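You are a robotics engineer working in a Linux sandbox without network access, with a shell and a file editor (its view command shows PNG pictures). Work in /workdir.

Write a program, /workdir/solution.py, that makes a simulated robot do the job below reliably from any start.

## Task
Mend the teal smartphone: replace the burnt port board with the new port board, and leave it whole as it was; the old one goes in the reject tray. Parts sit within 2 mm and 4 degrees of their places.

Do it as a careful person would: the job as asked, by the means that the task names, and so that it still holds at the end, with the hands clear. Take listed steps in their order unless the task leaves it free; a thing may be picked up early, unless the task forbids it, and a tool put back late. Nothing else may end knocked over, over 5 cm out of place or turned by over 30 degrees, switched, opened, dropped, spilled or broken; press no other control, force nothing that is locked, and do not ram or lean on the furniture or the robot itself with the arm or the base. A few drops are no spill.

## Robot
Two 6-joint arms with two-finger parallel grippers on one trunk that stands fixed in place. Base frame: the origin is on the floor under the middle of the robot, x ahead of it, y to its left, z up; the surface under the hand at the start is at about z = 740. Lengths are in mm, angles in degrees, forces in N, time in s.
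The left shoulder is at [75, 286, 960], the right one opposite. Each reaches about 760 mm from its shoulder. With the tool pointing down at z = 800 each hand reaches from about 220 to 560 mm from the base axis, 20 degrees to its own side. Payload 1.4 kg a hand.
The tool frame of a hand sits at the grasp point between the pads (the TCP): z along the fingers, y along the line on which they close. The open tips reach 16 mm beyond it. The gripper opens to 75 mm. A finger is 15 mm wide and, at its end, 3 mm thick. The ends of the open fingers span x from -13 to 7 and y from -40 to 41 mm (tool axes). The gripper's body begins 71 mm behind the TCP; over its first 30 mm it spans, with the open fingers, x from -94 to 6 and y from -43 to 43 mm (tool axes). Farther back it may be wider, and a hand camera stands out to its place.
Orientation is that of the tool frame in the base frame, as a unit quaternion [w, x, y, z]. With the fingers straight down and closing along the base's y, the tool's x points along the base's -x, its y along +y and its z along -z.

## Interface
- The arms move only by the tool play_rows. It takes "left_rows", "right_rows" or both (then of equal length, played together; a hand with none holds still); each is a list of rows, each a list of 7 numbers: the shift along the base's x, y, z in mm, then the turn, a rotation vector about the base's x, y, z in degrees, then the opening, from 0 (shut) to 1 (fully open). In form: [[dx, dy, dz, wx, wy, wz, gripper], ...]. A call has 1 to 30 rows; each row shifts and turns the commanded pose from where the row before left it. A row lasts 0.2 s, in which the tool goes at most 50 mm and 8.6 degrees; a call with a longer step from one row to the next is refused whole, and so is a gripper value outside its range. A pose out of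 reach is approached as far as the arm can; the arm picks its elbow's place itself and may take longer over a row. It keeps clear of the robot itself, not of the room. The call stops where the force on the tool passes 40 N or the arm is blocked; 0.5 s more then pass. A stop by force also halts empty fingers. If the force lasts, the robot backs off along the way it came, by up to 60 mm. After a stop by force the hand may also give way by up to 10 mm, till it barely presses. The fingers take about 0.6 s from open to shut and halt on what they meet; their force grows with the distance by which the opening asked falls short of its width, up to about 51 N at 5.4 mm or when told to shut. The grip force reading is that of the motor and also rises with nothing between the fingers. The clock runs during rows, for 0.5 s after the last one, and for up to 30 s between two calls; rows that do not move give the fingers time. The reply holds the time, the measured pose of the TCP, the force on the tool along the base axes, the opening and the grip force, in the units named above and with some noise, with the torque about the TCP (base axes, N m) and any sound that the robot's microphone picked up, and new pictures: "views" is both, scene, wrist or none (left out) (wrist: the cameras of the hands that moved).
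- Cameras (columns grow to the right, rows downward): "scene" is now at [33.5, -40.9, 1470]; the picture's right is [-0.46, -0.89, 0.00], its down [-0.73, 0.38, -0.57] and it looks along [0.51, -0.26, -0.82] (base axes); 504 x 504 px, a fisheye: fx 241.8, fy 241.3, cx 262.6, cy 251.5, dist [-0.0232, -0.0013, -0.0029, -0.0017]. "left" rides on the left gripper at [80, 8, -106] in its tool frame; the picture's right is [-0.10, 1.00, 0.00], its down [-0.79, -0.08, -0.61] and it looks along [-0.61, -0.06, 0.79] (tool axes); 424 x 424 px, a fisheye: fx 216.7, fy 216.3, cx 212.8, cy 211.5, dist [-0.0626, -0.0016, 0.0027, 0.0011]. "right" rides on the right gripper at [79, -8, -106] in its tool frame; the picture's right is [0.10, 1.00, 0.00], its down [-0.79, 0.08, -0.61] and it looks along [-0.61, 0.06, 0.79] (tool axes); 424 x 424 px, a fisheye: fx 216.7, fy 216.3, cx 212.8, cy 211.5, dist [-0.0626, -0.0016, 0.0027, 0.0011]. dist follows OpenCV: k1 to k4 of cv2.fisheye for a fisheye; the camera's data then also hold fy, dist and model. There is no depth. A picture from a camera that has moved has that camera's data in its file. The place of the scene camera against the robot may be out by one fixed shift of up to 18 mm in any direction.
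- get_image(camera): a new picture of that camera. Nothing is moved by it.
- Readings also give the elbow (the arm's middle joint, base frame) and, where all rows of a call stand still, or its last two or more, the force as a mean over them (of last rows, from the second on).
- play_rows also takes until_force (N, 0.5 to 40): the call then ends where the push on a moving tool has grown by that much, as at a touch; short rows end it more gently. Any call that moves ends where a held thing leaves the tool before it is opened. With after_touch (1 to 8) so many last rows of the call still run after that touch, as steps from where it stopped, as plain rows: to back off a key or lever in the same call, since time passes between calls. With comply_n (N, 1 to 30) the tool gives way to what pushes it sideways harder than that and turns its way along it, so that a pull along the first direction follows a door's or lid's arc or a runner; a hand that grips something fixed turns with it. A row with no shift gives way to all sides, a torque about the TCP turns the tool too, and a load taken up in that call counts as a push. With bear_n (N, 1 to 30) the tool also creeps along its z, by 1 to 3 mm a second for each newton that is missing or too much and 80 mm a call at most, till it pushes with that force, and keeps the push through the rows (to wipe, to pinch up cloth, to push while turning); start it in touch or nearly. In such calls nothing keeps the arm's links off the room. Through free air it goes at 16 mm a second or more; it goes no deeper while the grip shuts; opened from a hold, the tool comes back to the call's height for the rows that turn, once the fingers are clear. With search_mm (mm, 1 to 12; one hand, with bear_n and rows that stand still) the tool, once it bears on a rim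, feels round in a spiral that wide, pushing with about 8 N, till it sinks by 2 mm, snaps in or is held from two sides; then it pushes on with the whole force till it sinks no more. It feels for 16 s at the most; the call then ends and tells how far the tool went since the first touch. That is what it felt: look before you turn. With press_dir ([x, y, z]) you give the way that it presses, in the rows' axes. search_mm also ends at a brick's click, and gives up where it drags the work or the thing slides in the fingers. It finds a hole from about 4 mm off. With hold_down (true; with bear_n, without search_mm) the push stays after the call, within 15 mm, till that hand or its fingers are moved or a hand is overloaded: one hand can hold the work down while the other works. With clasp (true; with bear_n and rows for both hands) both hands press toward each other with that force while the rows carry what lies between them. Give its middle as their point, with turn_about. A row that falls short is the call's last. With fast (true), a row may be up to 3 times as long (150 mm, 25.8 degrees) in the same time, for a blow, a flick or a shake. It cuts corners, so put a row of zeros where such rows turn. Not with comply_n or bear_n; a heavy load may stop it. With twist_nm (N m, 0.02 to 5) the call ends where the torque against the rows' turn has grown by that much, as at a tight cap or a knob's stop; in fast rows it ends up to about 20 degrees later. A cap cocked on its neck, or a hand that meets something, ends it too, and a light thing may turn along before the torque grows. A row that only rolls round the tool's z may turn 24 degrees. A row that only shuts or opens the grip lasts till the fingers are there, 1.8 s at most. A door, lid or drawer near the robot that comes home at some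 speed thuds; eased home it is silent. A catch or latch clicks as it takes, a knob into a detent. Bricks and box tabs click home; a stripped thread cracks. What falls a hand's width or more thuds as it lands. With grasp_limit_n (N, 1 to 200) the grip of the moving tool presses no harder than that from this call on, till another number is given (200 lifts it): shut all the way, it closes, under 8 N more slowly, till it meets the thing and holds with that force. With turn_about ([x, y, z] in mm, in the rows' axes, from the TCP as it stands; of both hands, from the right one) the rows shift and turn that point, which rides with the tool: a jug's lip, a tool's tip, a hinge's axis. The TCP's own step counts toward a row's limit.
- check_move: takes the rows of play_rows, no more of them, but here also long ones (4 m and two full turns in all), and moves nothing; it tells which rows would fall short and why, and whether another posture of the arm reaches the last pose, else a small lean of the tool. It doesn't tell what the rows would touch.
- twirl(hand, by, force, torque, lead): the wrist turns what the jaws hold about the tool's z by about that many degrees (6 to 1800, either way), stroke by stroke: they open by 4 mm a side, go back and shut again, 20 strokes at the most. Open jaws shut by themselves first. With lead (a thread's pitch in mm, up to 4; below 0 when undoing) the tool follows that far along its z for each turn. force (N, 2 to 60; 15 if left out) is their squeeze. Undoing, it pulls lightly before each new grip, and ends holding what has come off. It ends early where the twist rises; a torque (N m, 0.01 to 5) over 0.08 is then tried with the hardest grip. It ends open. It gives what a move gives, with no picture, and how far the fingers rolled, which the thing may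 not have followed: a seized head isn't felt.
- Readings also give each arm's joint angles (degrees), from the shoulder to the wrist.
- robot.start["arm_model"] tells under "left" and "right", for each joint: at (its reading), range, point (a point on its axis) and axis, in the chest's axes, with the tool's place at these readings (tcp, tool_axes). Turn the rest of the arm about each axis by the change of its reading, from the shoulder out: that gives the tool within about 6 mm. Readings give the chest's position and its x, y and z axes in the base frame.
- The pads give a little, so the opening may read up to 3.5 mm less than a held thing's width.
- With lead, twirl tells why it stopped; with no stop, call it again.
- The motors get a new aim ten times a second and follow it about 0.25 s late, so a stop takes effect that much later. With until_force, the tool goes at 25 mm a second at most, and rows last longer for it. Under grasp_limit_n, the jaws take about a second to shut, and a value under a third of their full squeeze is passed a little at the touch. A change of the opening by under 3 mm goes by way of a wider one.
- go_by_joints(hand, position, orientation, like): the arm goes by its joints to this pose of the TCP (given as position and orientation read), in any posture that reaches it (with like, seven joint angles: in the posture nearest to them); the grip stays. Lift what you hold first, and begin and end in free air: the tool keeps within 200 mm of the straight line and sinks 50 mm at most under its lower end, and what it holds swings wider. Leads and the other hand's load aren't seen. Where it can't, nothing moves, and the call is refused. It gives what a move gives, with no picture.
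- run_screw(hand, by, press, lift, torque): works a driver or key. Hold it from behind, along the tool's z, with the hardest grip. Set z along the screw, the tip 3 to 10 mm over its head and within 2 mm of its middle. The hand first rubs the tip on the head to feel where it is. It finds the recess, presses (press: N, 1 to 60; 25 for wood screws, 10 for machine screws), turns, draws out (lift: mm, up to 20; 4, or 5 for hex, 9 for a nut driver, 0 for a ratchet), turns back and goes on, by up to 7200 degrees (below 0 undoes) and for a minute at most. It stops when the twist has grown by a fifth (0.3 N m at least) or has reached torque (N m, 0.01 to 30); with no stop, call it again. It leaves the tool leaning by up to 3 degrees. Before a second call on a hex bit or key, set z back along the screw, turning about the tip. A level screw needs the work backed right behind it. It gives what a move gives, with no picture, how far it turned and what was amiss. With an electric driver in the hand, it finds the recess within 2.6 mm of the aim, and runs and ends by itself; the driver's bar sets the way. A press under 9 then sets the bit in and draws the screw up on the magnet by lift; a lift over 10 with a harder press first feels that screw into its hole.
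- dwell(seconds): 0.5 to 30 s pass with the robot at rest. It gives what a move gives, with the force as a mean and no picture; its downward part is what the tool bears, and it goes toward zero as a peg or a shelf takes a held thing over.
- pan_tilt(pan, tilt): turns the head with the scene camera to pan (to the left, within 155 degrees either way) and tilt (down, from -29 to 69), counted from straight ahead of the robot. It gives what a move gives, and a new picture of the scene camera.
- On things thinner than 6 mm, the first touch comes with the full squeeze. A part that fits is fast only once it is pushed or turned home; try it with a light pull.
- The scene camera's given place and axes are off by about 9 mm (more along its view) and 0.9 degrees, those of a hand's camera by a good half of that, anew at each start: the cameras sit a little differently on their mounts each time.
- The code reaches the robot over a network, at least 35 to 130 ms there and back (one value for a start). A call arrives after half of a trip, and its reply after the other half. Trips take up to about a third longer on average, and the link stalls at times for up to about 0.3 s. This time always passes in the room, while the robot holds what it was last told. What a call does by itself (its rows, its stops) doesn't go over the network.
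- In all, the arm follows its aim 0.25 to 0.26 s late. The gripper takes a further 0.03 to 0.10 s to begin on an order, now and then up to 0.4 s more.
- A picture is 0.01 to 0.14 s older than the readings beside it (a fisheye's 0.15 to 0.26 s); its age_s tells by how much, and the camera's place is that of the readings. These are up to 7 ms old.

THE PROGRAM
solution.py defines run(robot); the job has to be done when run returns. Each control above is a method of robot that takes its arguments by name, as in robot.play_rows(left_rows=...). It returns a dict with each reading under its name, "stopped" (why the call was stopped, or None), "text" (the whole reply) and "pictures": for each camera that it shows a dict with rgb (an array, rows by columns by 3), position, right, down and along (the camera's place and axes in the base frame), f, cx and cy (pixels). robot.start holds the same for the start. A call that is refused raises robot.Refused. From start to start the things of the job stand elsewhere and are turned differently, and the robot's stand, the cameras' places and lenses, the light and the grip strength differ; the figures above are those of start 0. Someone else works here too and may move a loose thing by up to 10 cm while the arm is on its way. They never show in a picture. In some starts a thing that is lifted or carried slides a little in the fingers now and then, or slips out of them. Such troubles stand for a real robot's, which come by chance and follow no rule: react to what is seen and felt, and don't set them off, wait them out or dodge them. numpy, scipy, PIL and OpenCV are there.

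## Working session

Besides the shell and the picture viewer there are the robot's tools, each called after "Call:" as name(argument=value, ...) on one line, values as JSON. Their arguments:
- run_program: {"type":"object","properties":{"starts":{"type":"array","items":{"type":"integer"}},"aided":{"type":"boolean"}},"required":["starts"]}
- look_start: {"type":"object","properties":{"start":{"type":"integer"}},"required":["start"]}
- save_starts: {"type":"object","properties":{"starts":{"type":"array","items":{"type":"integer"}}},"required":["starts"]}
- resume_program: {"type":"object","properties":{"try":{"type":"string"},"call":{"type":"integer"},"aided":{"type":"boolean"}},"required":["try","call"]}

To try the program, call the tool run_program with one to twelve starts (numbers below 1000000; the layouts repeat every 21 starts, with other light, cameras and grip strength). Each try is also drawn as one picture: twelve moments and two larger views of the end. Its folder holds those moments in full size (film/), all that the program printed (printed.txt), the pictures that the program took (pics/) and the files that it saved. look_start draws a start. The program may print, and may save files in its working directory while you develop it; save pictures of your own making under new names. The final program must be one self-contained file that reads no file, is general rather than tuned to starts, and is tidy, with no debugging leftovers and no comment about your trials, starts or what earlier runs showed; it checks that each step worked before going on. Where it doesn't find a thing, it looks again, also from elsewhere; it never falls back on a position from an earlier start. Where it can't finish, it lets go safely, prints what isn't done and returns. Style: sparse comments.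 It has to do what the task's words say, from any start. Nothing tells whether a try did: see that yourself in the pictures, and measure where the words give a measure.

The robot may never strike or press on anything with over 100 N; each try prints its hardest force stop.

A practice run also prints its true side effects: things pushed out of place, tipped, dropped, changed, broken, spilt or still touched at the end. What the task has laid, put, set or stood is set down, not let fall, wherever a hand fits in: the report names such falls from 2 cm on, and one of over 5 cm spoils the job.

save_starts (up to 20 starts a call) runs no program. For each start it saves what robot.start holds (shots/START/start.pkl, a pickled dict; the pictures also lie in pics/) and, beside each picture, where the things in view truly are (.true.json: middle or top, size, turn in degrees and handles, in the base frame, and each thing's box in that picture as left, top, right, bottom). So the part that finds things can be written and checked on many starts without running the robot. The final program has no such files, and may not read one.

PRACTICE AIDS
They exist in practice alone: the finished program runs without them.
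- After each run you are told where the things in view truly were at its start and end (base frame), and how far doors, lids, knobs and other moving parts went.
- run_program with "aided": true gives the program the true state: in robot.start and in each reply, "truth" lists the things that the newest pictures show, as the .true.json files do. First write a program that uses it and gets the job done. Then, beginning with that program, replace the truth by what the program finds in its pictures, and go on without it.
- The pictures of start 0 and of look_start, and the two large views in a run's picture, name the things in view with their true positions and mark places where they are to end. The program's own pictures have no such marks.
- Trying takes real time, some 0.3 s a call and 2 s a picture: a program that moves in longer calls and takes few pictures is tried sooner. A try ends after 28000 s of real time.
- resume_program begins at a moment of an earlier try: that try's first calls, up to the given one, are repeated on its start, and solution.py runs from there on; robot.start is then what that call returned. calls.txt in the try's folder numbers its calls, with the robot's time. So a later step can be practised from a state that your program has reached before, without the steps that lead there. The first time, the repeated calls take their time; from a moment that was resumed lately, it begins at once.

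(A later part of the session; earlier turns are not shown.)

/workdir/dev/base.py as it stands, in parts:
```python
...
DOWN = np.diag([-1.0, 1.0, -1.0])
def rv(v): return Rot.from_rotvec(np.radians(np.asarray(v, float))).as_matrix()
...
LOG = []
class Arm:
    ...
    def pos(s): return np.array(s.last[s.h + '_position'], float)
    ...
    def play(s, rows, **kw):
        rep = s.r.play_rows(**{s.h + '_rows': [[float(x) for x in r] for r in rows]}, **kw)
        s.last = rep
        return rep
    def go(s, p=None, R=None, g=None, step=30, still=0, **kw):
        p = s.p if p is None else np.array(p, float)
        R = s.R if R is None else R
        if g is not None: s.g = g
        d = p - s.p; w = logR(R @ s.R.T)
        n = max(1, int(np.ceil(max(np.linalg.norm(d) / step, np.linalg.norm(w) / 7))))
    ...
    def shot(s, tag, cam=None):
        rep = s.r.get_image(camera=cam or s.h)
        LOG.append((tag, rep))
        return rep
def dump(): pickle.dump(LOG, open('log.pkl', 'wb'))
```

Call:
run_program(starts=[5], aided=true)

```text
start 5: the program ran to its end; ended at 40 s after 35 calls; force stops 0; side effects: none; picture: runs/003_start5/film.png
truly, at the start (base frame, mm): new port board middle [335.0, 50.0, 759.0], turned -90.0 degrees; back cover middle [405.0, -115.0, 782.0], turned -90.0 degrees; scrap top [440.0, 90.0, 752.0], turned -90.0 degrees; phone holder middle [405.0, -115.0, 761.0], turned -90.0 degrees; blue job board middle [385.0, -115.0, 772.0], turned -90.0 degrees; reject tray middle [440.0, 90.0, 759.0], turned -90.0 degrees; folded blue t-shirt middle [301.0, 399.0, 769.0], turned -179.0 degrees; folded blue t-shirt middle [305.0, 393.0, 749.0], turned 179.0 degrees; blue t-shirt middle [512.0, -545.0, 796.0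], its own corners (two of the hem, then the upper outer ends) [[449.0, -605.0, 745.0], [497.0, -598.0, 745.0], [631.0, -550.0, 745.0], [512.0, -640.0, 745.0]], the middle of its top edge [579.0, -540.0, 815.0], 11% lying open; phone repair leaflet middle [691.0, -18.0, 873.0], turned -90.0 degrees; wash tub middle [521.0, -545.0, 762.0], turned 90.0 degrees
truly, at the end (base frame, mm): new port board middle [335.0, 50.0, 759.0], turned -90.0 degrees; back cover middle [405.0, -115.0, 782.0], turned -90.0 degrees; scrap top [440.0, 90.0, 752.0], turned -90.0 degrees; blue t-shirt middle [512.0, -545.0, 796.0], its own corners (two of the hem, then the upper outer ends) [[449.0, -605.0, 745.0], [497.0, -598.0, 745.0], [631.0, -550.0, 745.0], [512.0, -640.0, 745.0]], the middle of its top edge [579.0, -540.0, 815.0], 11% lying open; wash tub middle [521.0, -545.0, 762.0], turned 90.0 degrees; phone holder middle [405.0, -115.0, 761.0], turned -90.0 degrees; blue job board middle [385.0, -115.0, 772.0], turned -90.0 degrees; folded blue t-shirt middle [301.0, 399.0, 769.0], turned -179.0 degrees; folded blue t-shirt middle [305.0, 393.0, 749.0], turned 179.0 degrees; reject tray middle [440.0, 90.0, 759.0], turned -90.0 degrees; red t-shirt middle [600.0, 449.0, 788.0], its own corners (two of the hem, then the upper outer ends) [[714.0, 400.0, 746.0], [594.0, 406.0, 746.0], [616.0, 357.0, 746.0], [697.0, 487.0, 777.0]], the middle of its top edge [652.0, 464.0, 824.0], 12% lying open; wash tub middle [602.0, 458.0, 762.0], turned 90.0 degrees; phone repair leaflet middle [691.0, -18.0, 873.0], turned -90.0 degrees
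4, -0.2, -0.4]
right_wrist_torque: [0.02, 0.04, 0.02]
right_width: 75.0
right_gripper_force: 0.0
right_joint angles: [16.1, 13.3, 0.0, 91.9, 74.6, 89.6, 16.0]
right_elbow: [138.0, -278.0, 1216.8]
left joints allow a turn about the tool's z of: [120.0, -120.0]
chest position: [0.0, 0.1, 960.0]
chest axes: [[1.0, 0.0, 0.0], [0.0, 1.0, 0.0], [0.0, 0.0, 1.0]]
head pan, tilt: [1.4, 50.8]
 right t 3.7 cmd [ 330. -300. 1000.] err [-3.4  0.8 -7. ] rerr [-0.2  1.  -0.2] F [-1.0, 1.1, -3.2] w 75.0 0.0 None
 right t 8.1 cmd [ 560. -150.  970.] err [ 0.3 -0.2  9.1] rerr [ 1.  -0.5 -0.1] F [0.3, -0.8, 0.8] w 75.0 0.0 None
taken
 right t 10.1 cmd [ 540. -150.  860.] err [ 3.3 -3.   6.1] rerr [-0.2 -0.5 -0.4] F [0.2, -0.4, 1.9] w 75.0 0.0 None
taken
 right t 12.5 cmd [560. -20. 970.] err [-0.1 -3.2  3.4] rerr [-0.  -0.1  0.3] F [-3.1, -3.2, -0.3] w 75.0 0.0 None
taken
 right t 14.6 cmd [540. -20. 860.] err [ 4.3 -3.4  9.1] rerr [-0.  -0.8 -0.2] F [-0.5, -0.4, 1.2] w 75.0 0.1 None
taken
 right t 17.0 cmd [560. 100. 970.] err [ 0.9 -2.7  4.3] rerr [ 0.5 -0.3  0.3] F [-4.9, -6.5, -2.2] w 75.0 0.0 None
taken
 right t 19.1 cmd [540. 100. 860.] err [ 3.3 -1.3 11.3] rerr [ 0.5 -1.1 -0.5] F [-1.3, 0.0, 1.1] w 75.0 0.0 None
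taken
 right t 21.9 cmd [400. -20. 900.] err [-0.9  0.8 -5.9] rerr [-0.8  0.3 -0.1] F [1.1, 1.2, -0.2] w 75.0 0.2 None
 right t 23.9 cmd [335.  50. 830.] err [2.1 1.3 8.4] rerr [ 0.6 -0.9  0.3] F [1.4, 0.5, 1.1] w 75.0 0.0 None
 right t 25.5 cmd [335.  50. 790.] err [2.8 2.7 6.4] rerr [ 0.6 -0.9  0.3] F [0.8, 0.2, 1.1] w 75.0 0.1 None
 right t 27.2 cmd [370.  50. 790.] err [0.9 2.  2.6] rerr [ 0.3 -0.8 -0.1] F [-5.1, -4.8, 0.8] w 75.0 0.1 None
 right t 28.3 cmd [440.  90. 850.] err [-43.2 -21.7 -34.3] rerr [ 0.3 -0.8 -0.1] F [-4.9, -3.4, 0.0] w 75.0 0.1 None
 right t 29.1 cmd [440.  90. 900.] err [-46.1 -25.2 -76.6] rerr [-0.2 -0.1 -0.2] F [-0.3, -0.3, -1.3] w 75.0 0.0 None
 right t 31.8 cmd [ 405. -115.  900.] err [-44.6 -29.5 -75.6] rerr [-0.6  0.2 -0.3] F [2.9, 2.4, -1.1] w 75.0 0.1 None
 right t 33.6 cmd [ 440. -115.  830.] err [-64.9 -27.1 -30. ] rerr [1.5 4.2 1.3] F [-7.8, -4.5, 20.9] w 74.5 0.0 None
 right t 35.3 cmd [440. -60. 830.] err [-65.1 -59.2 -35.7] rerr [-4.4  5.3  1. ] F [-4.7, -10.3, 17.2] w 74.2 0.1 None
 right t 37.3 cmd [ 440. -170.  830.] err [-58.3  30.7 -33.1] rerr [11.2  3.6 -0.7] F [-0.6, 12.2, 17.3] w 73.8 0.0 None
 right t 39.7 cmd [ 450. -340.  850.] err [-46.5 -23.5 -68.9] rerr [ 0.8 -0.8 -0.3] F [-2.2, 0.4, -0.1] w 75.0 0.2 None
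```

```bash
cd /workdir; ls runs/003_start5 runs/003_start5/*/; head -c 3500 runs/003_start5/printed.txt; cat runs/003_start5/calls.txt | cut -c1-200
```

```text
runs/003_start5:
calls.txt
film
film.png
log.pkl
pics
printed.txt
solution.py

runs/003_start5/film/:
00_0s.png
01_5s.png
02_5s.png
03_10s.png
04_17s.png
05_17s.png
06_24s.png
07_24s.png
08_29s.png
09_35s.png
10_35s.png
11_40s.png

runs/003_start5/pics/:
000_left.json
000_left.png
000_right.json
000_right.png
000_scene.json
000_scene.png
003_scene.json
003_scene.png
005_right.json
005_right.png
008_right.json
008_right.png
010_right.json
010_right.png
012_right.json
012_right.png
015_right.json
015_right.png
017_right.json
017_right.png
021_right.json
021_right.png
023_right.json
023_right.png
025_right.json
025_right.png
027_right.json
027_right.png
031_right.json
031_right.png
033_right.json
033_right.png
036_right.json
036_right.png
038_right.json
038_right.png
040_right.json
040_right.png
[{'name': 'new port board', 'centre': [335.0, 50.0, 759.0], 'size': [20.0, 46.0, 3.0], 'yaw': -90.0, 'tilt': 0, 'foot_top_z': [757.0, 760.0]}, {'name': 'back cover', 'centre': [405.0, -115.0, 782.0], 'size': [160.0, 75.0, 29.0], 'yaw': -90.0, 'tilt': 0, 'foot_top_z': [767.0, 796.0]}, {'name': 'scrap', 'top': [440.0, 90.0, 752.0], 'size': [104.0, 79.0], 'yaw': -90.0}, {'name': 'phone holder', 'centre': [405.0, -115.0, 761.0], 'size': [200.0, 115.0, 25.0], 'yaw': -90.0, 'tilt': 0, 'foot_top_z': [748.0, 773.0]}, {'name': 'blue job board', 'centre': [385.0, -115.0, 772.0], 'size': [580.0, 235.0, 64.0], 'yaw': -90.0, 'tilt': 0, 'foot_top_z': [740.0, 804.0]}, {'name': 'reject tray', 'centre': [440.0, 90.0, 759.0], 'size': [110.0, 85.0, 22.0], 'yaw': -90.0, 'tilt': 0, 'foot_top_z': [748.0, 770.0]}, {'name': 'folded blue t-shirt',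 'centre': [301.0, 399.0, 769.0], 'size': [286.0, 372.0, 20.0], 'yaw': -179.0, 'tilt': 0, 'foot_top_z': [760.0, 779.0]}, {'name': 'folded blue t-shirt', 'centre': [305.0, 393.0, 749.0], 'size': [286.0, 372.0, 20.0], 'yaw': 179.0, 'tilt': 0, 'foot_top_z': [736.0, 762.0]}, {'name': 'blue t-shirt', 'centre': [512.0, -545.0, 796.0], 'corners': [[417.0, -474.0, 780.0], [430.0, -644.0, 751.0], [637.0, -577.0, 750.0], [573.0, -444.0, 760.0]], 'top_z': 900.0, 'own_corners': [[449.0, -605.0, 745.0], [497.0, -598.0, 745.0], [631.0, -550.0, 745.0], [512.0, -640.0, 745.0]], 'lies_open': 0.11, 'neck': [579.0, -540.0, 815.0]}, {'name': 'phone repair leaflet', 'centre': [691.0, -18.0, 873.0], 'size': [420.0, 193.0, 265.0], 'yaw': -90.0, 'tilt': 0, 'foot_top_z': [740.0, 1005.0]}, {'name': 'wash tub', 'centre': [521.0, -545.0, 762.0], 'size': [240.0, 265.0, 45.0], 'yaw': 90.0, 'tilt': 0, 'foot_top_z': [740.0, 785.0]}]
 left t 2.4 cmd [ 280.  300. 1000.] err [ 1.3  1.6 -5.1] rerr [0.8 0.6 0.1] F [0.0, -0.6, -2.0] w 75.0 0.0 None
clock: 2.4
left_position: [281.3, 301.6, 994.9]
left_orientation: [-0.006, 0.001, 1.0, 0.0]
left_ft_force: [0.0, -0.6, -2.0]
left_wrist_torque: [0.04, -0.08, 0.05]
left_width: 75.0
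left_gripper_force: 0.0
left_joint angles: [-0.3, -0.8, 0.0, 102.1, 79.4, 90.0, -0.4]
left_elbow: [75.9, 300.0, 1224.0]
right_position: [335.9, -206.5, 970.2]
right_orientation: [0.0, -0.001, 1.0, 0.003]
right_ft_force: [-0.4, -0.2, -0.4]
right_wrist_torque: [0.02, 0.04, 0.02]
right_width: 75.0
right_gripper_force: 0.0
right_joint angles: [16.1, 13.3, 0.0, 91.9, 74.6, 89.6, 16.0]
right_elbow: [138.0, -278.0, 1216.8]
left joints allow a turn about the tool's z of: [120.0, -120.0]
chest position: [0.0, 0.1, 960.0]
chest axes: [[1.0, 0.0, 0.0], [0.0, 1.0, 0.0], [0.0, 0.0, 1.0]]
head pan, tilt: [1.4, 50.8]
 right t 3.7 cmd [ 330. -300. 1000.] err [-3.4  0.8 -7. ] rerr [-0.2  1.  -0.2] F [-1.0, 1.1, -3.2] w 75.0 0.0 None
 right t 8.1 cmd [ 560. -150.  970.] err [ 0.3 -0.2  9.1] rerr [ 1.  -0.5 -0.1] F [0.3, -0.8, 0.8] w 75.0 0.0 None
taken
 right t 10.1 cmd [ 540. -150.  860.] err [ 3.3 -3.   6.1] rerr [-0.2 -0.5 -0.4] F [0.2, -0.4, 1.9] w 75.0 0.0 None
taken
 right t 12.5 cmd [560. -20. 970.] err [-0.1 -3.2  3.4] rerr [-0.  -0.1  0.3] F [-3.1, -3.2, -0.3] w 75.0 0.0 None
taken
 right t 14.6 cmd [540. -20. 860.] err [ 4.3 -3.4  9.1] rerr [-0.  -0.8 -0.2] F [-0.5, -0.4, 1.2] w 75.0 0.1 None
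taken
 right t 17.0 cmd [560. 100. 970.] err [ 0.9 -2.7  4.3] rerr [ 0.5 -0.3  0.3] F [-4.9, -6.5, -2.2] w 75.0 0.0 None
taken
 right t 19.1 cmd [540. 100. 860.] err [ 3.3 -1.3 11.3] rerr [ 0.5 -1.1 -0.5] F [-1.3, 0.0, 1.1] w 75.0 0.0 None
taken
 right t1 2.4 s play_rows
2 3.7 s play_rows
3 4.9 s pan_tilt
4 8.1 s play_rows
5 8.1 s get_image
6 10.1 s play_rows
7 10.2 s get_image
8 12.5 s play_rows
9 12.6 s get_image
10 14.6 s play_rows
11 14.7 s get_image
12 17.0 s play_rows
13 17.1 s get_image
14 19.1 s play_rows
15 19.1 s get_image
16 21.9 s play_rows
17 23.9 s play_rows
18 23.9 s get_image
19 25.5 s play_rows
20 25.6 s get_image
21 27.2 s play_rows
22 27.2 s get_image
23 28.3 s play_rows
24 28.4 s get_image
25 29.1 s play_rows
26 31.8 s play_rows
27 31.8 s get_image
28 33.6 s play_rows
29 33.7 s get_image
30 35.3 s play_rows
31 35.3 s get_image
32 37.3 s play_rows
33 37.4 s get_image
34 39.7 s play_rows
35 39.8 s get_image
```

View /workdir/runs/003_start5/film.png

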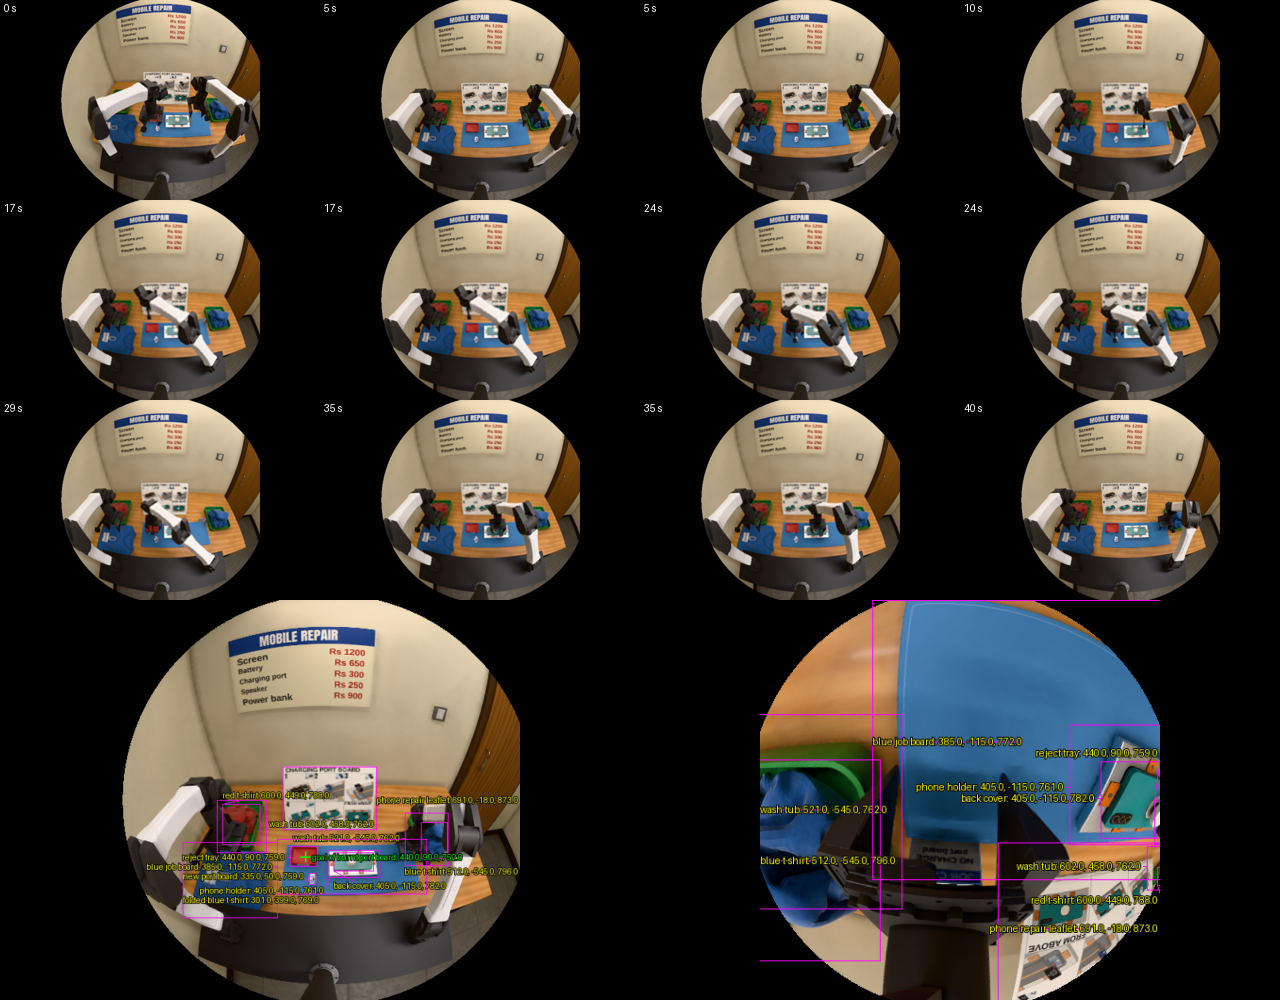

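```bash
cd /workdir; cat > dev/vis.py <<'E'
import numpy as np, cv2, pickle
def project(pic, P):
    P=np.asarray(P,float)-np.asarray(pic['position'])
    x=P@np.asarray(pic['right']); y=P@np.asarray(pic['down']); z=P@np.asarray(pic['along'])
    r=np.hypot(x,y)+1e-9; th=np.arctan2(r,z); k=pic['dist']; t2=th*th
    d=th*(1+t2*(k[0]+t2*(k[1]+t2*(k[2]+t2*k[3]))))
    return np.stack([pic['f']*d*x/r+pic['cx'], pic['fy']*d*y/r+pic['cy']],-1)
def plane(pic,o,u,v,w,h,s):
    X,Y=np.meshgrid(np.arange(int(w*s))/s-w/2,np.arange(int(h*s))/s-h/2)
    P=np.asarray(o,float)+X[...,None]*np.asarray(u,float)+Y[...,None]*np.asarray(v,float)
    uv=project(pic,P).astype(np.float32)
    return cv2.remap(pic['rgb'],uv[...,0],uv[...,1],cv2.INTER_CUBIC)
def top(pic,c,w,h,s): return plane(pic,c,[0,-1,0],[-1,0,0],w,h,s)
def grid(ims,n):
    h=max(i.shape[0] for i in ims); w=max(i.shape[1] for i in ims)
    ims=[cv2.copyMakeBorder(i,0,h-i.shape[0],0,w-i.shape[1],cv2.BORDER_CONSTANT) for i in ims]
    while len(ims)%n: ims.append(np.zeros_like(ims[0]))
    return np.vstack([np.hstack(ims[i:i+n]) for i in range(0,len(ims),n)])
def save(im,name='a'): cv2.imwrite(f'/workdir/tmp/{name}.png',np.ascontiguousarray(im[...,::-1]))
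def up(im,s): return cv2.resize(im,None,fx=s,fy=s,interpolation=cv2.INTER_CUBIC)
E
python3 - <<'E'
import sys; sys.path.insert(0,'dev')
from vis import *
L=pickle.load(open('runs/003_start5/log.pkl','rb'))
ims=[up(r['pictures']['right']['rgb'][::-1,::-1],1.5) for t,r in L if t=='leaf']
save(grid(ims,3))
ims=[up(r['pictures']['right']['rgb'][::-1,::-1],1.5) for t,r in L if t=='obj']
save(grid(ims,3),'b')
print(L[2][1].keys())
E
```

```text
dict_keys(['stopped', 'text', 'taken', 'truth', 'pictures'])
```

View /workdir/tmp/a.png

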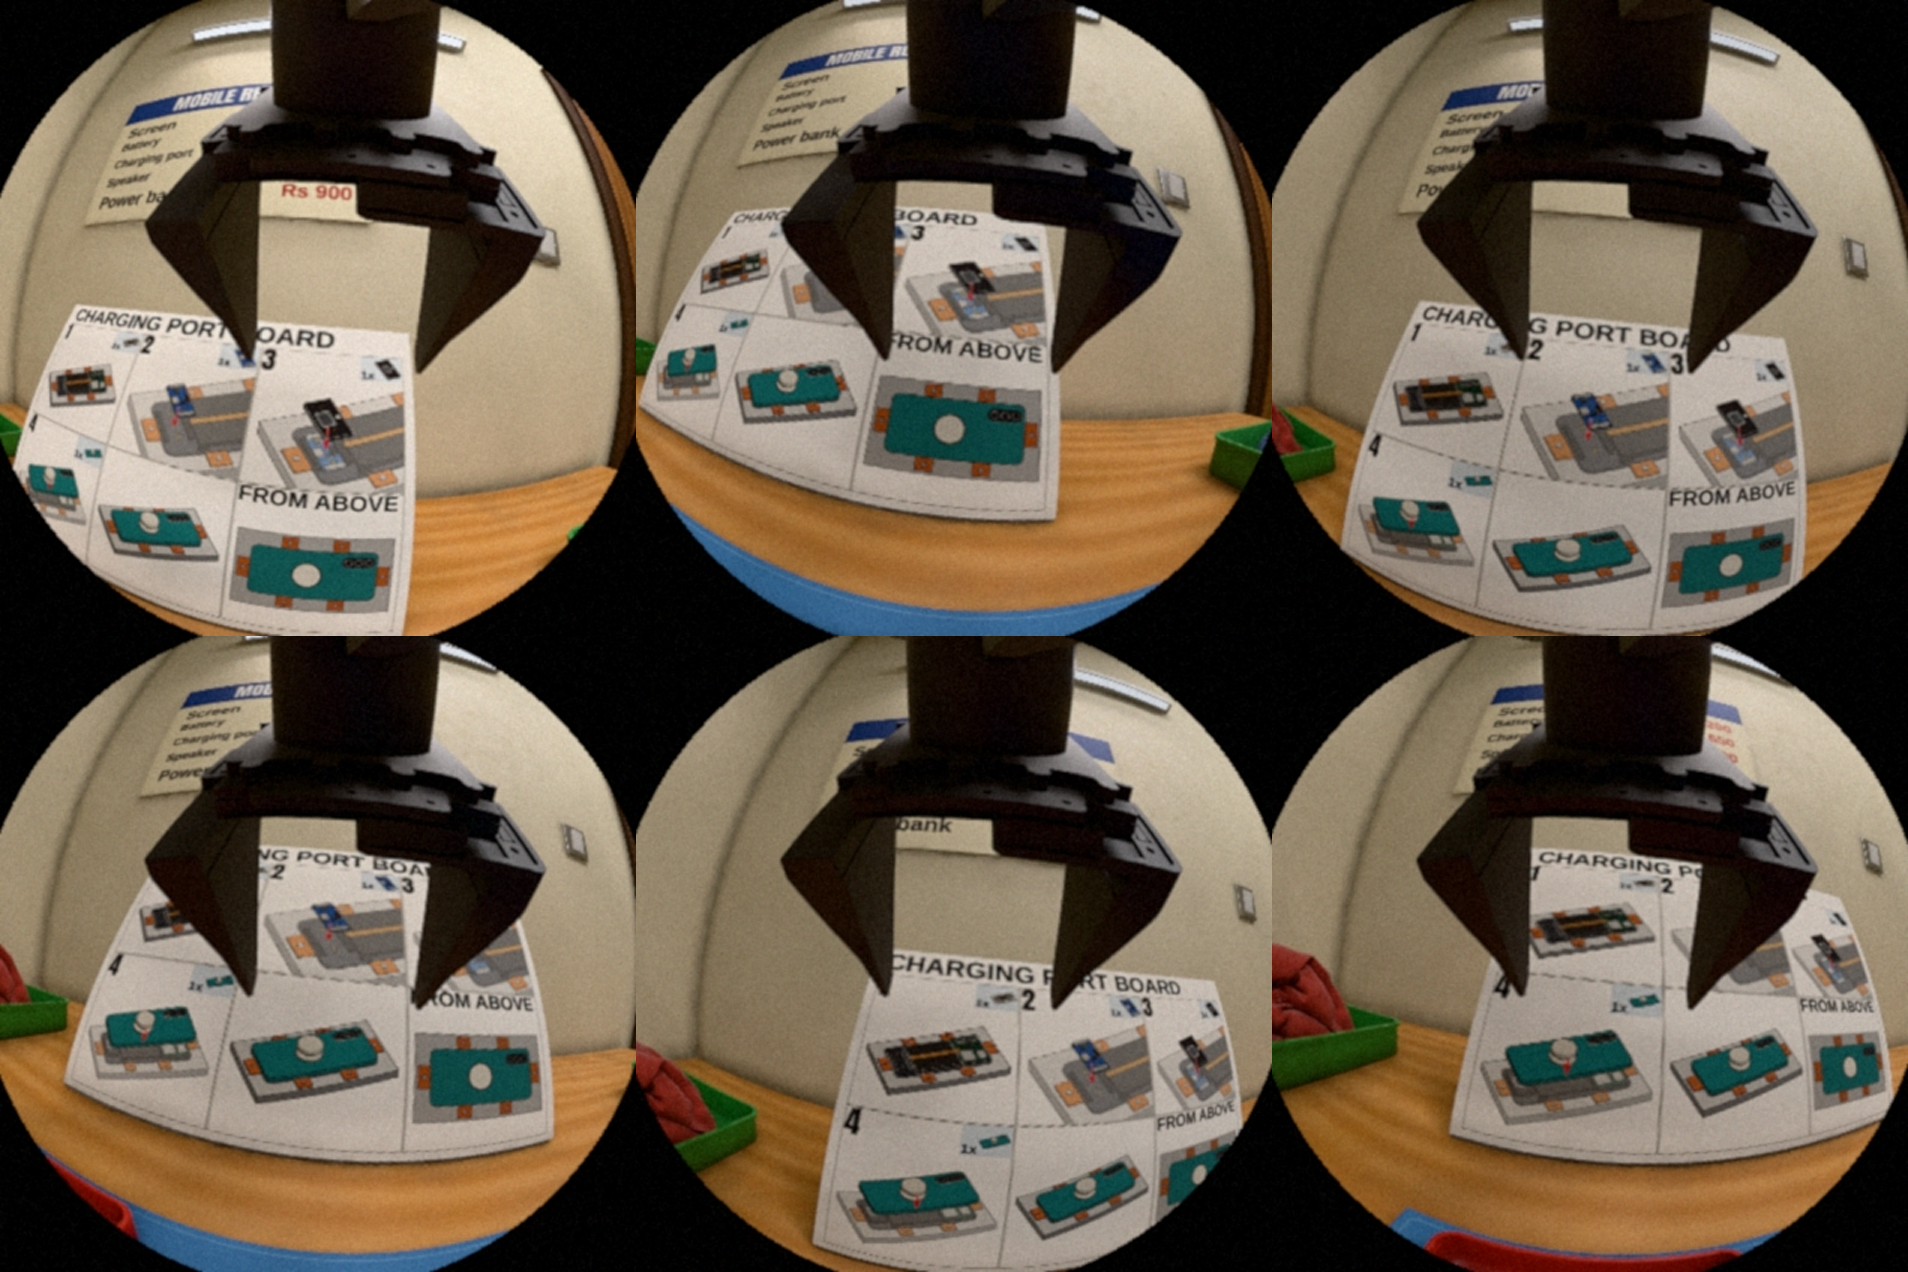

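View /workdir/tmp/b.png

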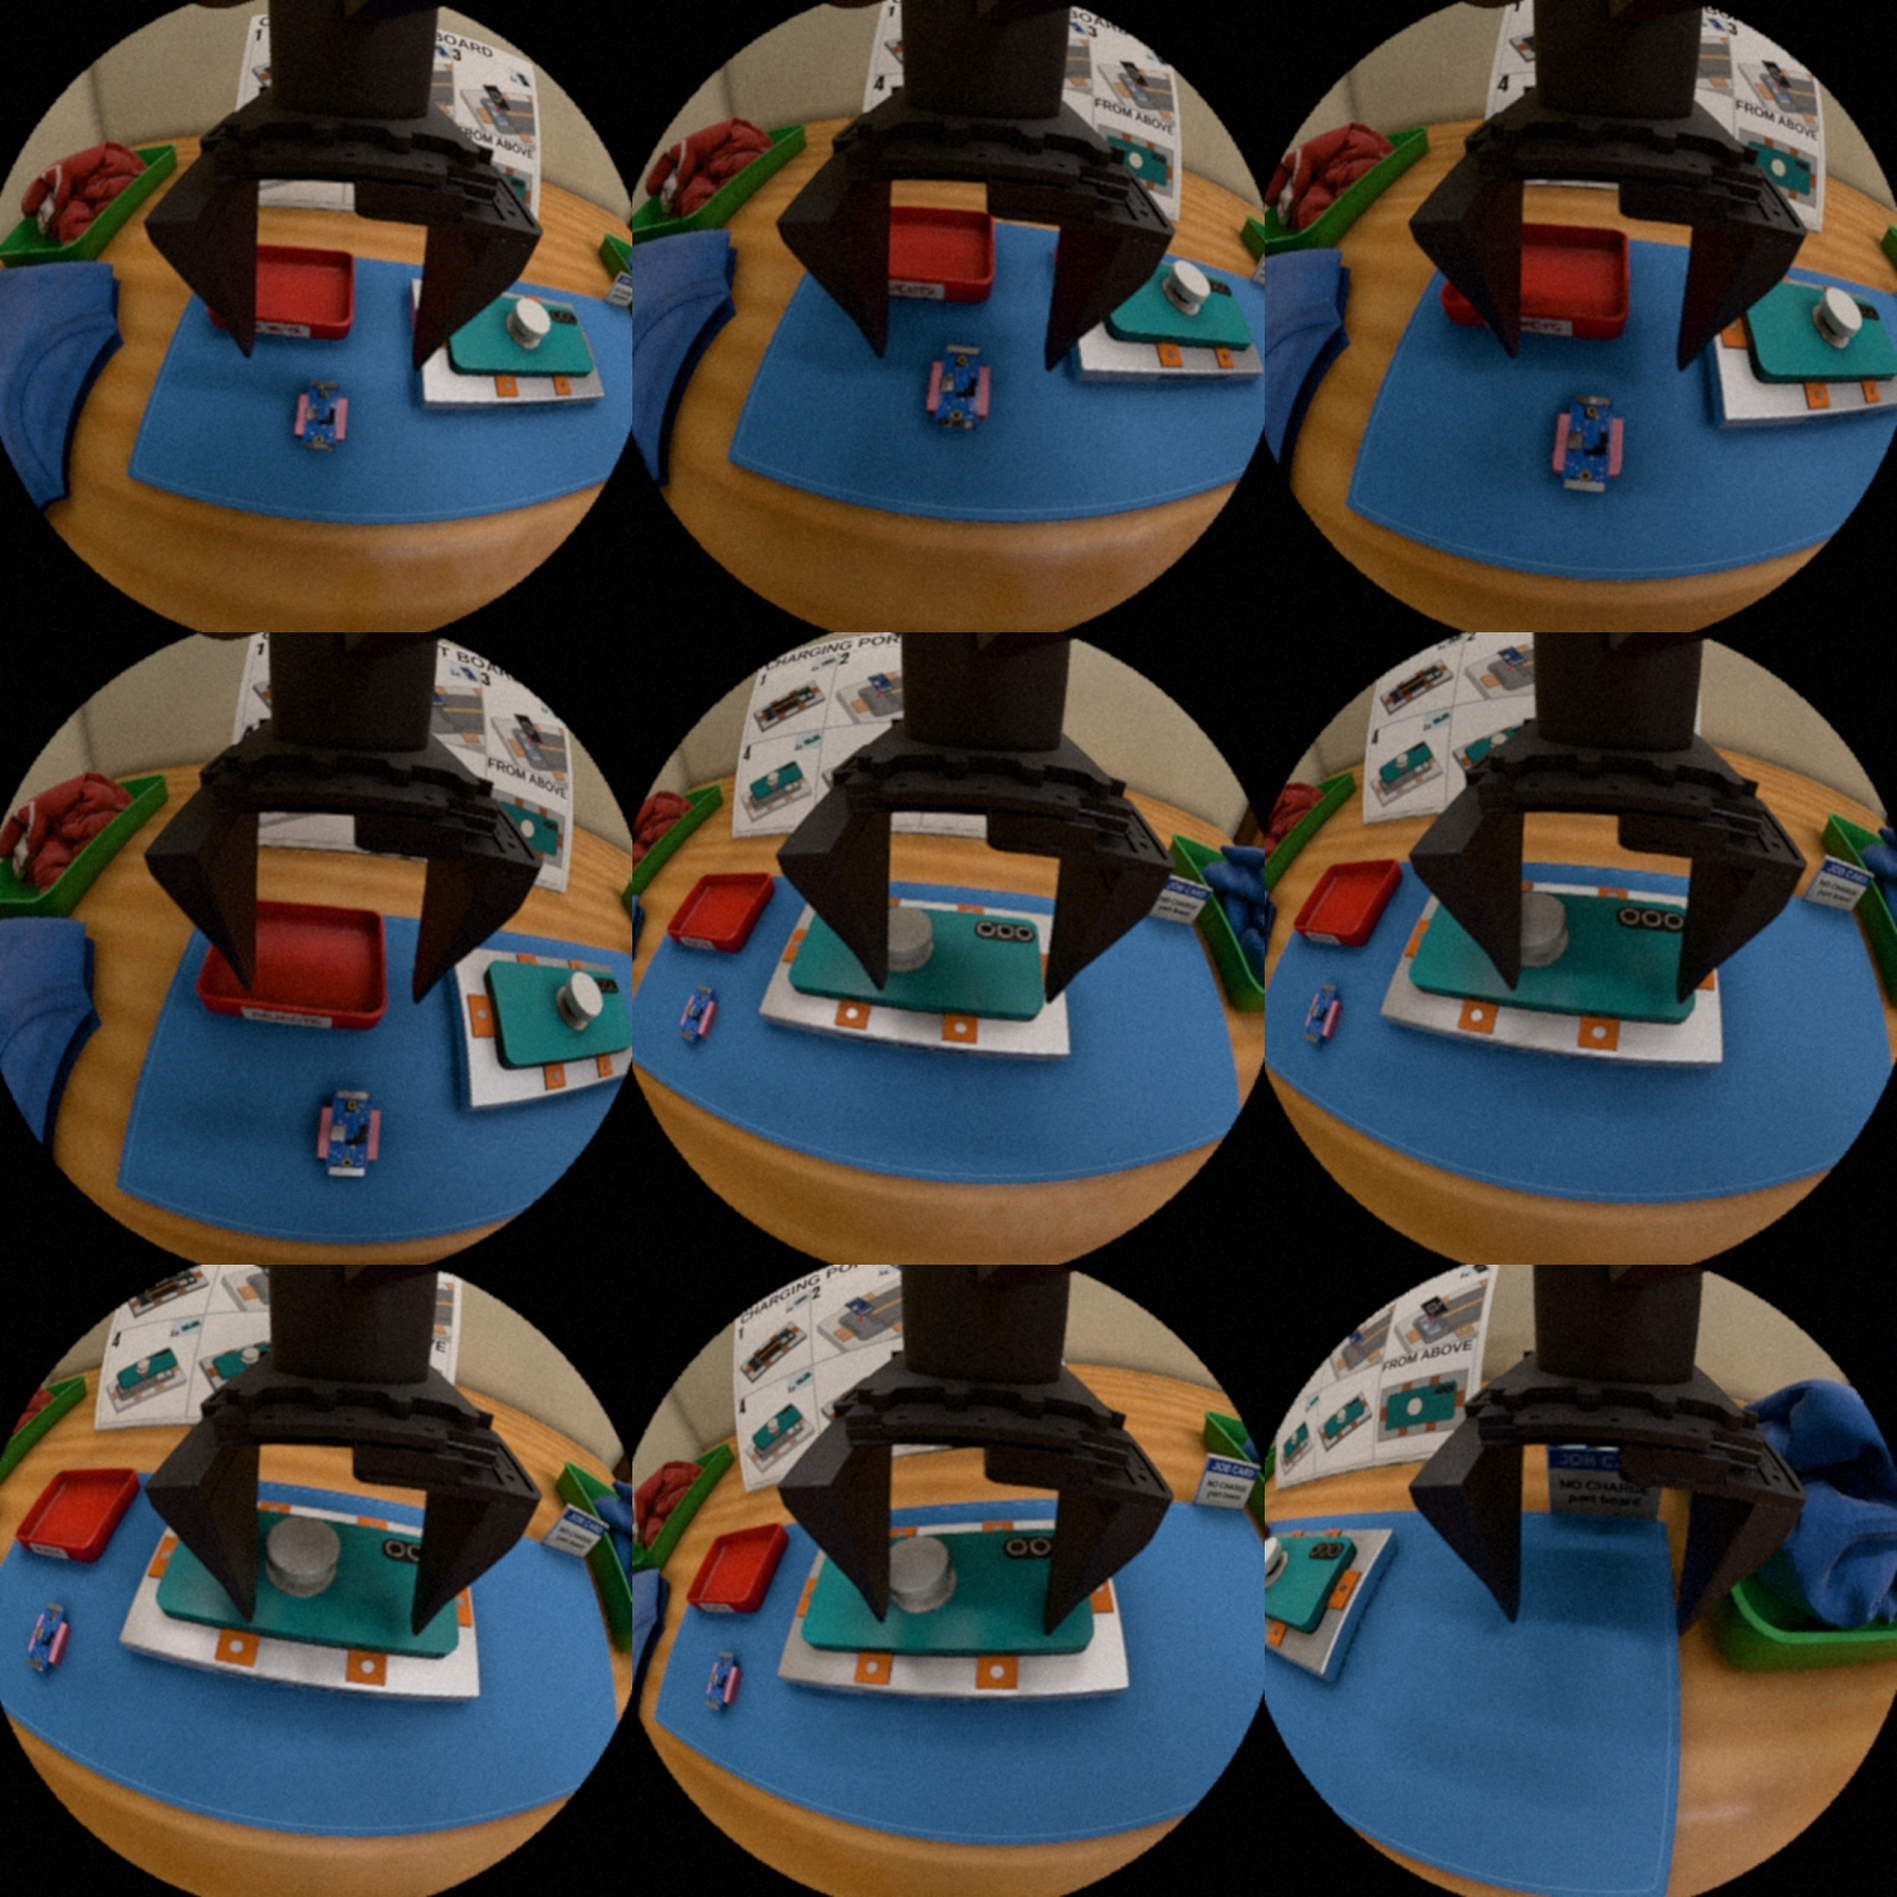

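```bash
cd /workdir; python3 - <<'E'
import sys; sys.path.insert(0,'dev')
from vis import *
L=pickle.load(open('runs/003_start5/log.pkl','rb'))
F=[r['pictures']['right']['rgb'][::-1,::-1] for t,r in L if t=='leaf']
O=[r['pictures']['right']['rgb'][::-1,::-1] for t,r in L if t=='obj']
def cr(im,x,y,w=60,s=6): return up(im[y-w:y+w,x-w:x+w],s)
ims=[cr(F[4],200,272),cr(F[2],215,280),cr(F[0],222,280),cr(F[4],190,362),cr(O[3],234,335,40,9),cr(O[2],218,297,40,9)]
save((255*(grid(ims,3)/255.)**0.75).astype(np.uint8))
E
```

```text
(no output)
```

View /workdir/tmp/a.png

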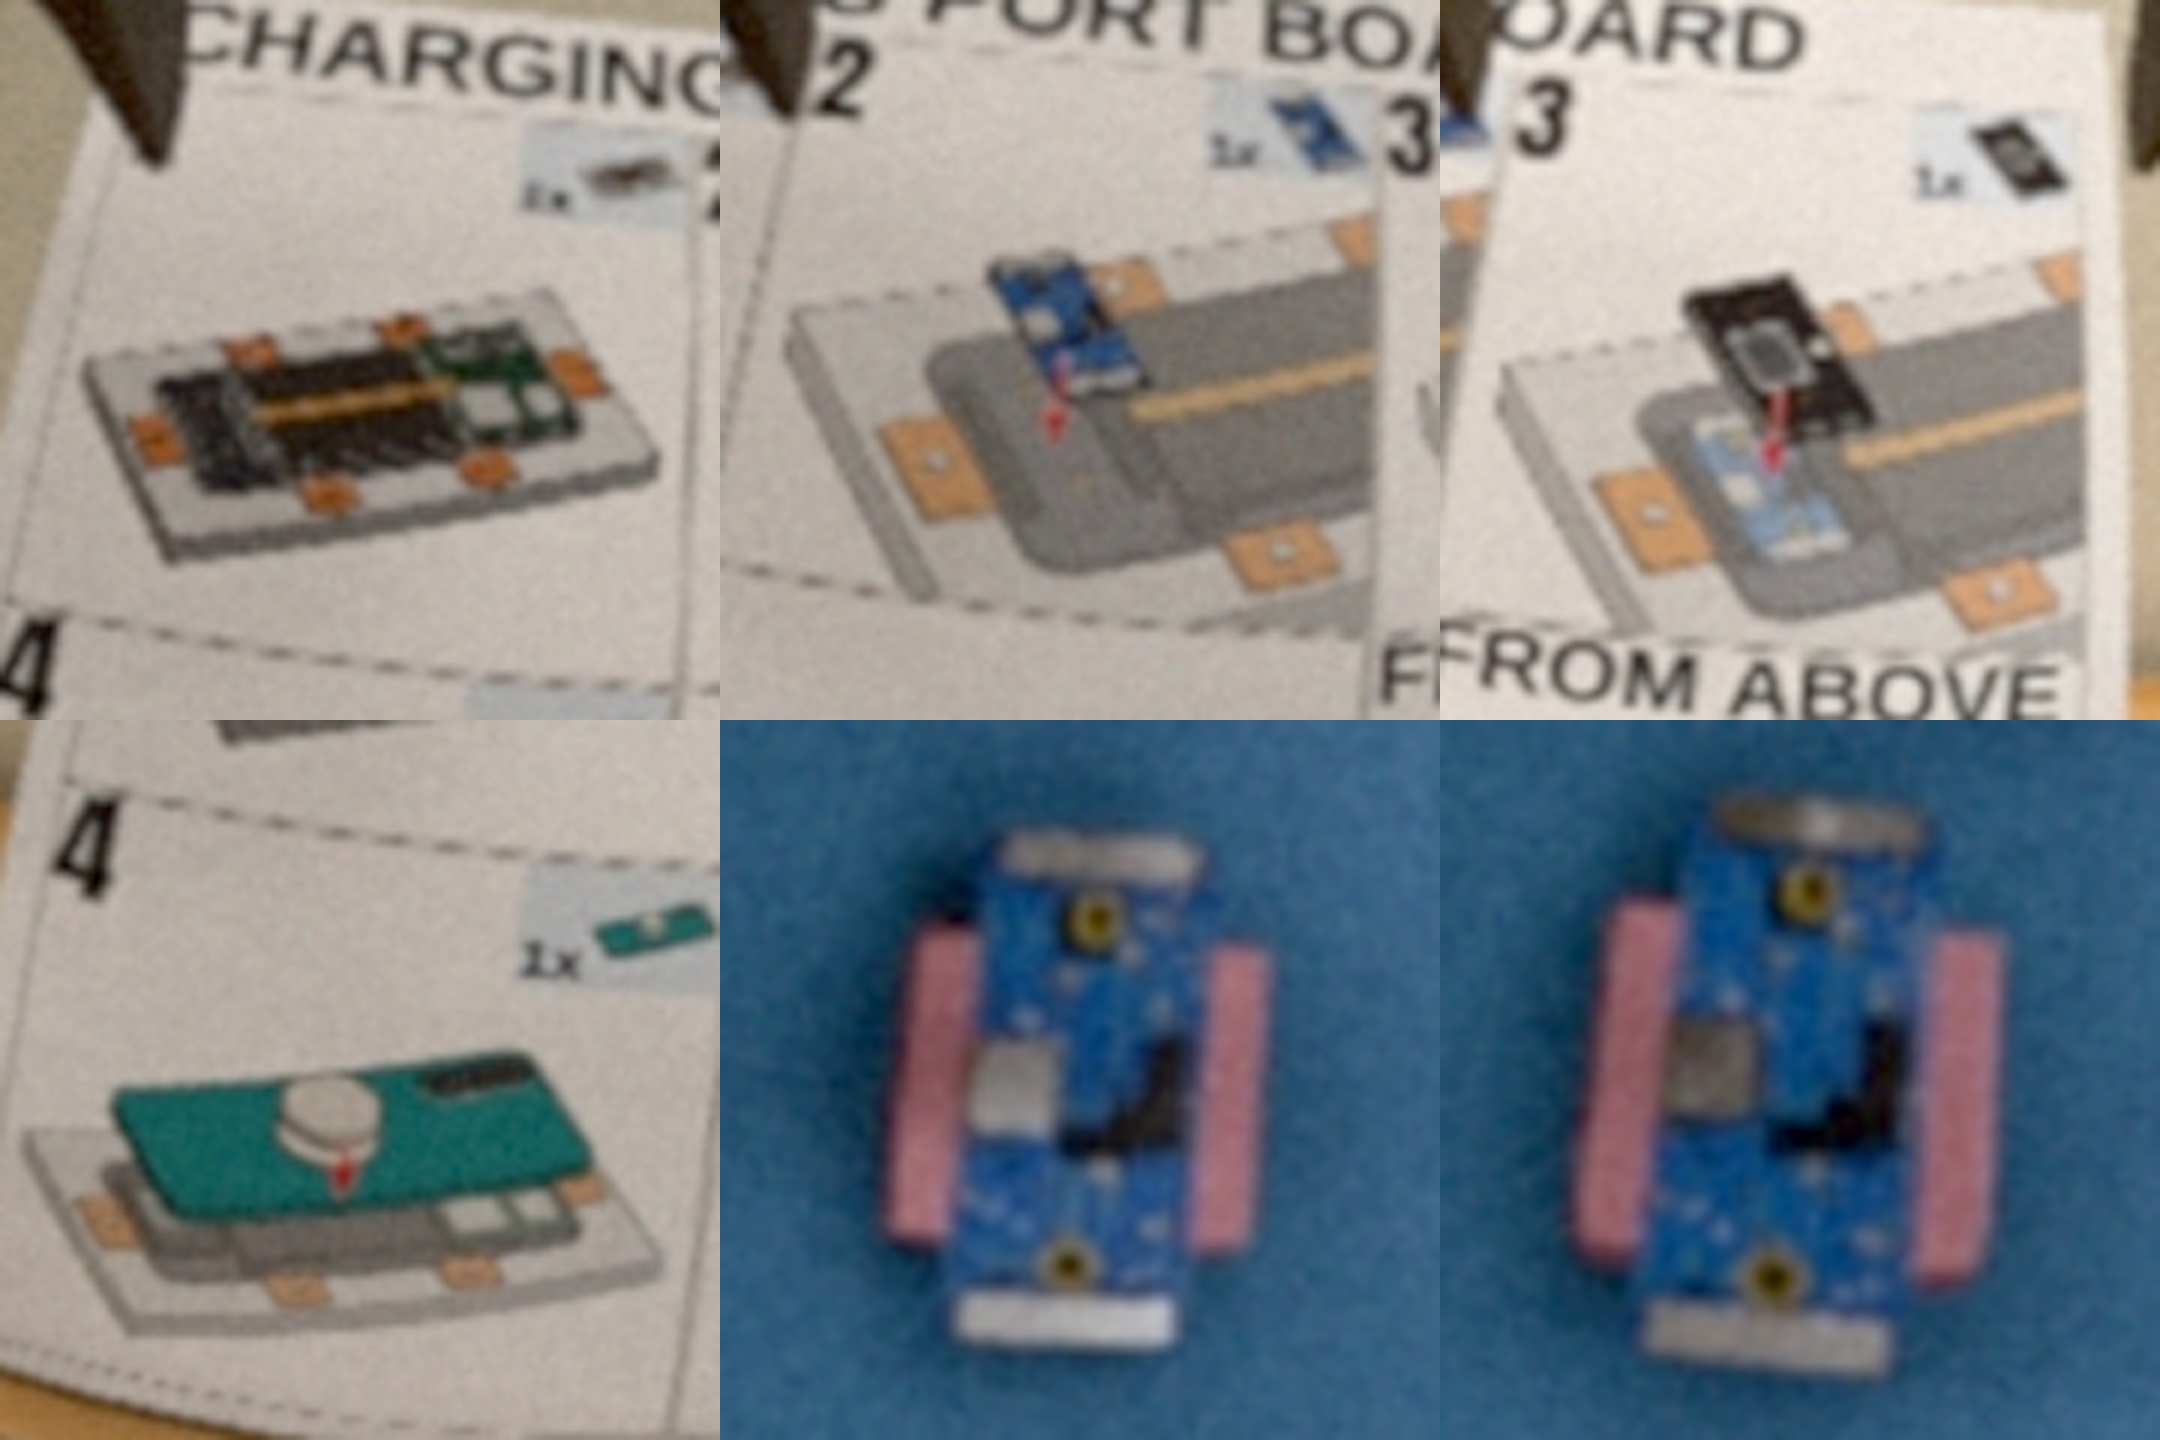

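```bash
cd /workdir; python3 - <<'E'
s=open('dev/base.py').read()
s=s.replace("        s.last = rep\n        return rep\n","        s.last = rep\n        LOG.append(('play', rep))\n        ex=[l for l in rep['text'].split('\\n') if not l.startswith(('left_','right_','chest','head','clock','left joints','right joints'))]\n        if ex: print('   >>', ex)\n        return rep\n")
s=s.replace("        LOG.append((tag, rep))\n        return rep","        LOG.append((tag, {**s.last, **rep}))\n        return rep")
open('dev/base.py','w').write(s)
E
cat > dev/e2.py <<'E'
def run(robot):
    R, L = Arm(robot, 'right'), Arm(robot, 'left')
    L.go([280, 300, 1000])
    R.go([405,-115,900], DOWN, still=3); R.shot('a')
    R.go([405,-115,830], still=3); R.shot('a')
    R.go([402,-115,800], g=0.7, still=3); R.shot('a')
    R.go([402,-115,789], still=3); R.shot('a')
    R.go(g=0, still=5); R.shot('a')
    for i in range(12):
        R.go(R.p+[0,0,4], still=2)
    R.shot('a')
    R.go([400,-115,860], still=2); R.shot('a')
    R.go([380,-310,860], still=2); R.shot('a')
    R.go([380,-310,800], still=2); R.shot('a')
    R.go([380,-310,740], step=5, until_force=8); R.shot('a')
    R.p=R.pos()
    R.go(g=0.7, still=4); R.shot('a')
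    R.go(R.p+[0,0,90], g=1, still=2); R.shot('a')
    for p in ([405,-55,850],[405,-55,810],[450,-55,810],[480,-55,810],[480,-115,820]):
        R.go(p, still=3); r=R.shot('in')
    print(r['truth'])
    R.go([405,-55,850], rv([0,0,90])@DOWN, still=3); R.shot('in')
    R.go([405,-55,810], still=3); R.shot('in')
    R.go([405,-10,810], still=3); R.shot('in')
    R.go([405,20,810], still=3); R.shot('in')
    dump()
E
cat dev/base.py dev/e2.py > solution.py
```

```text
(no output)
```

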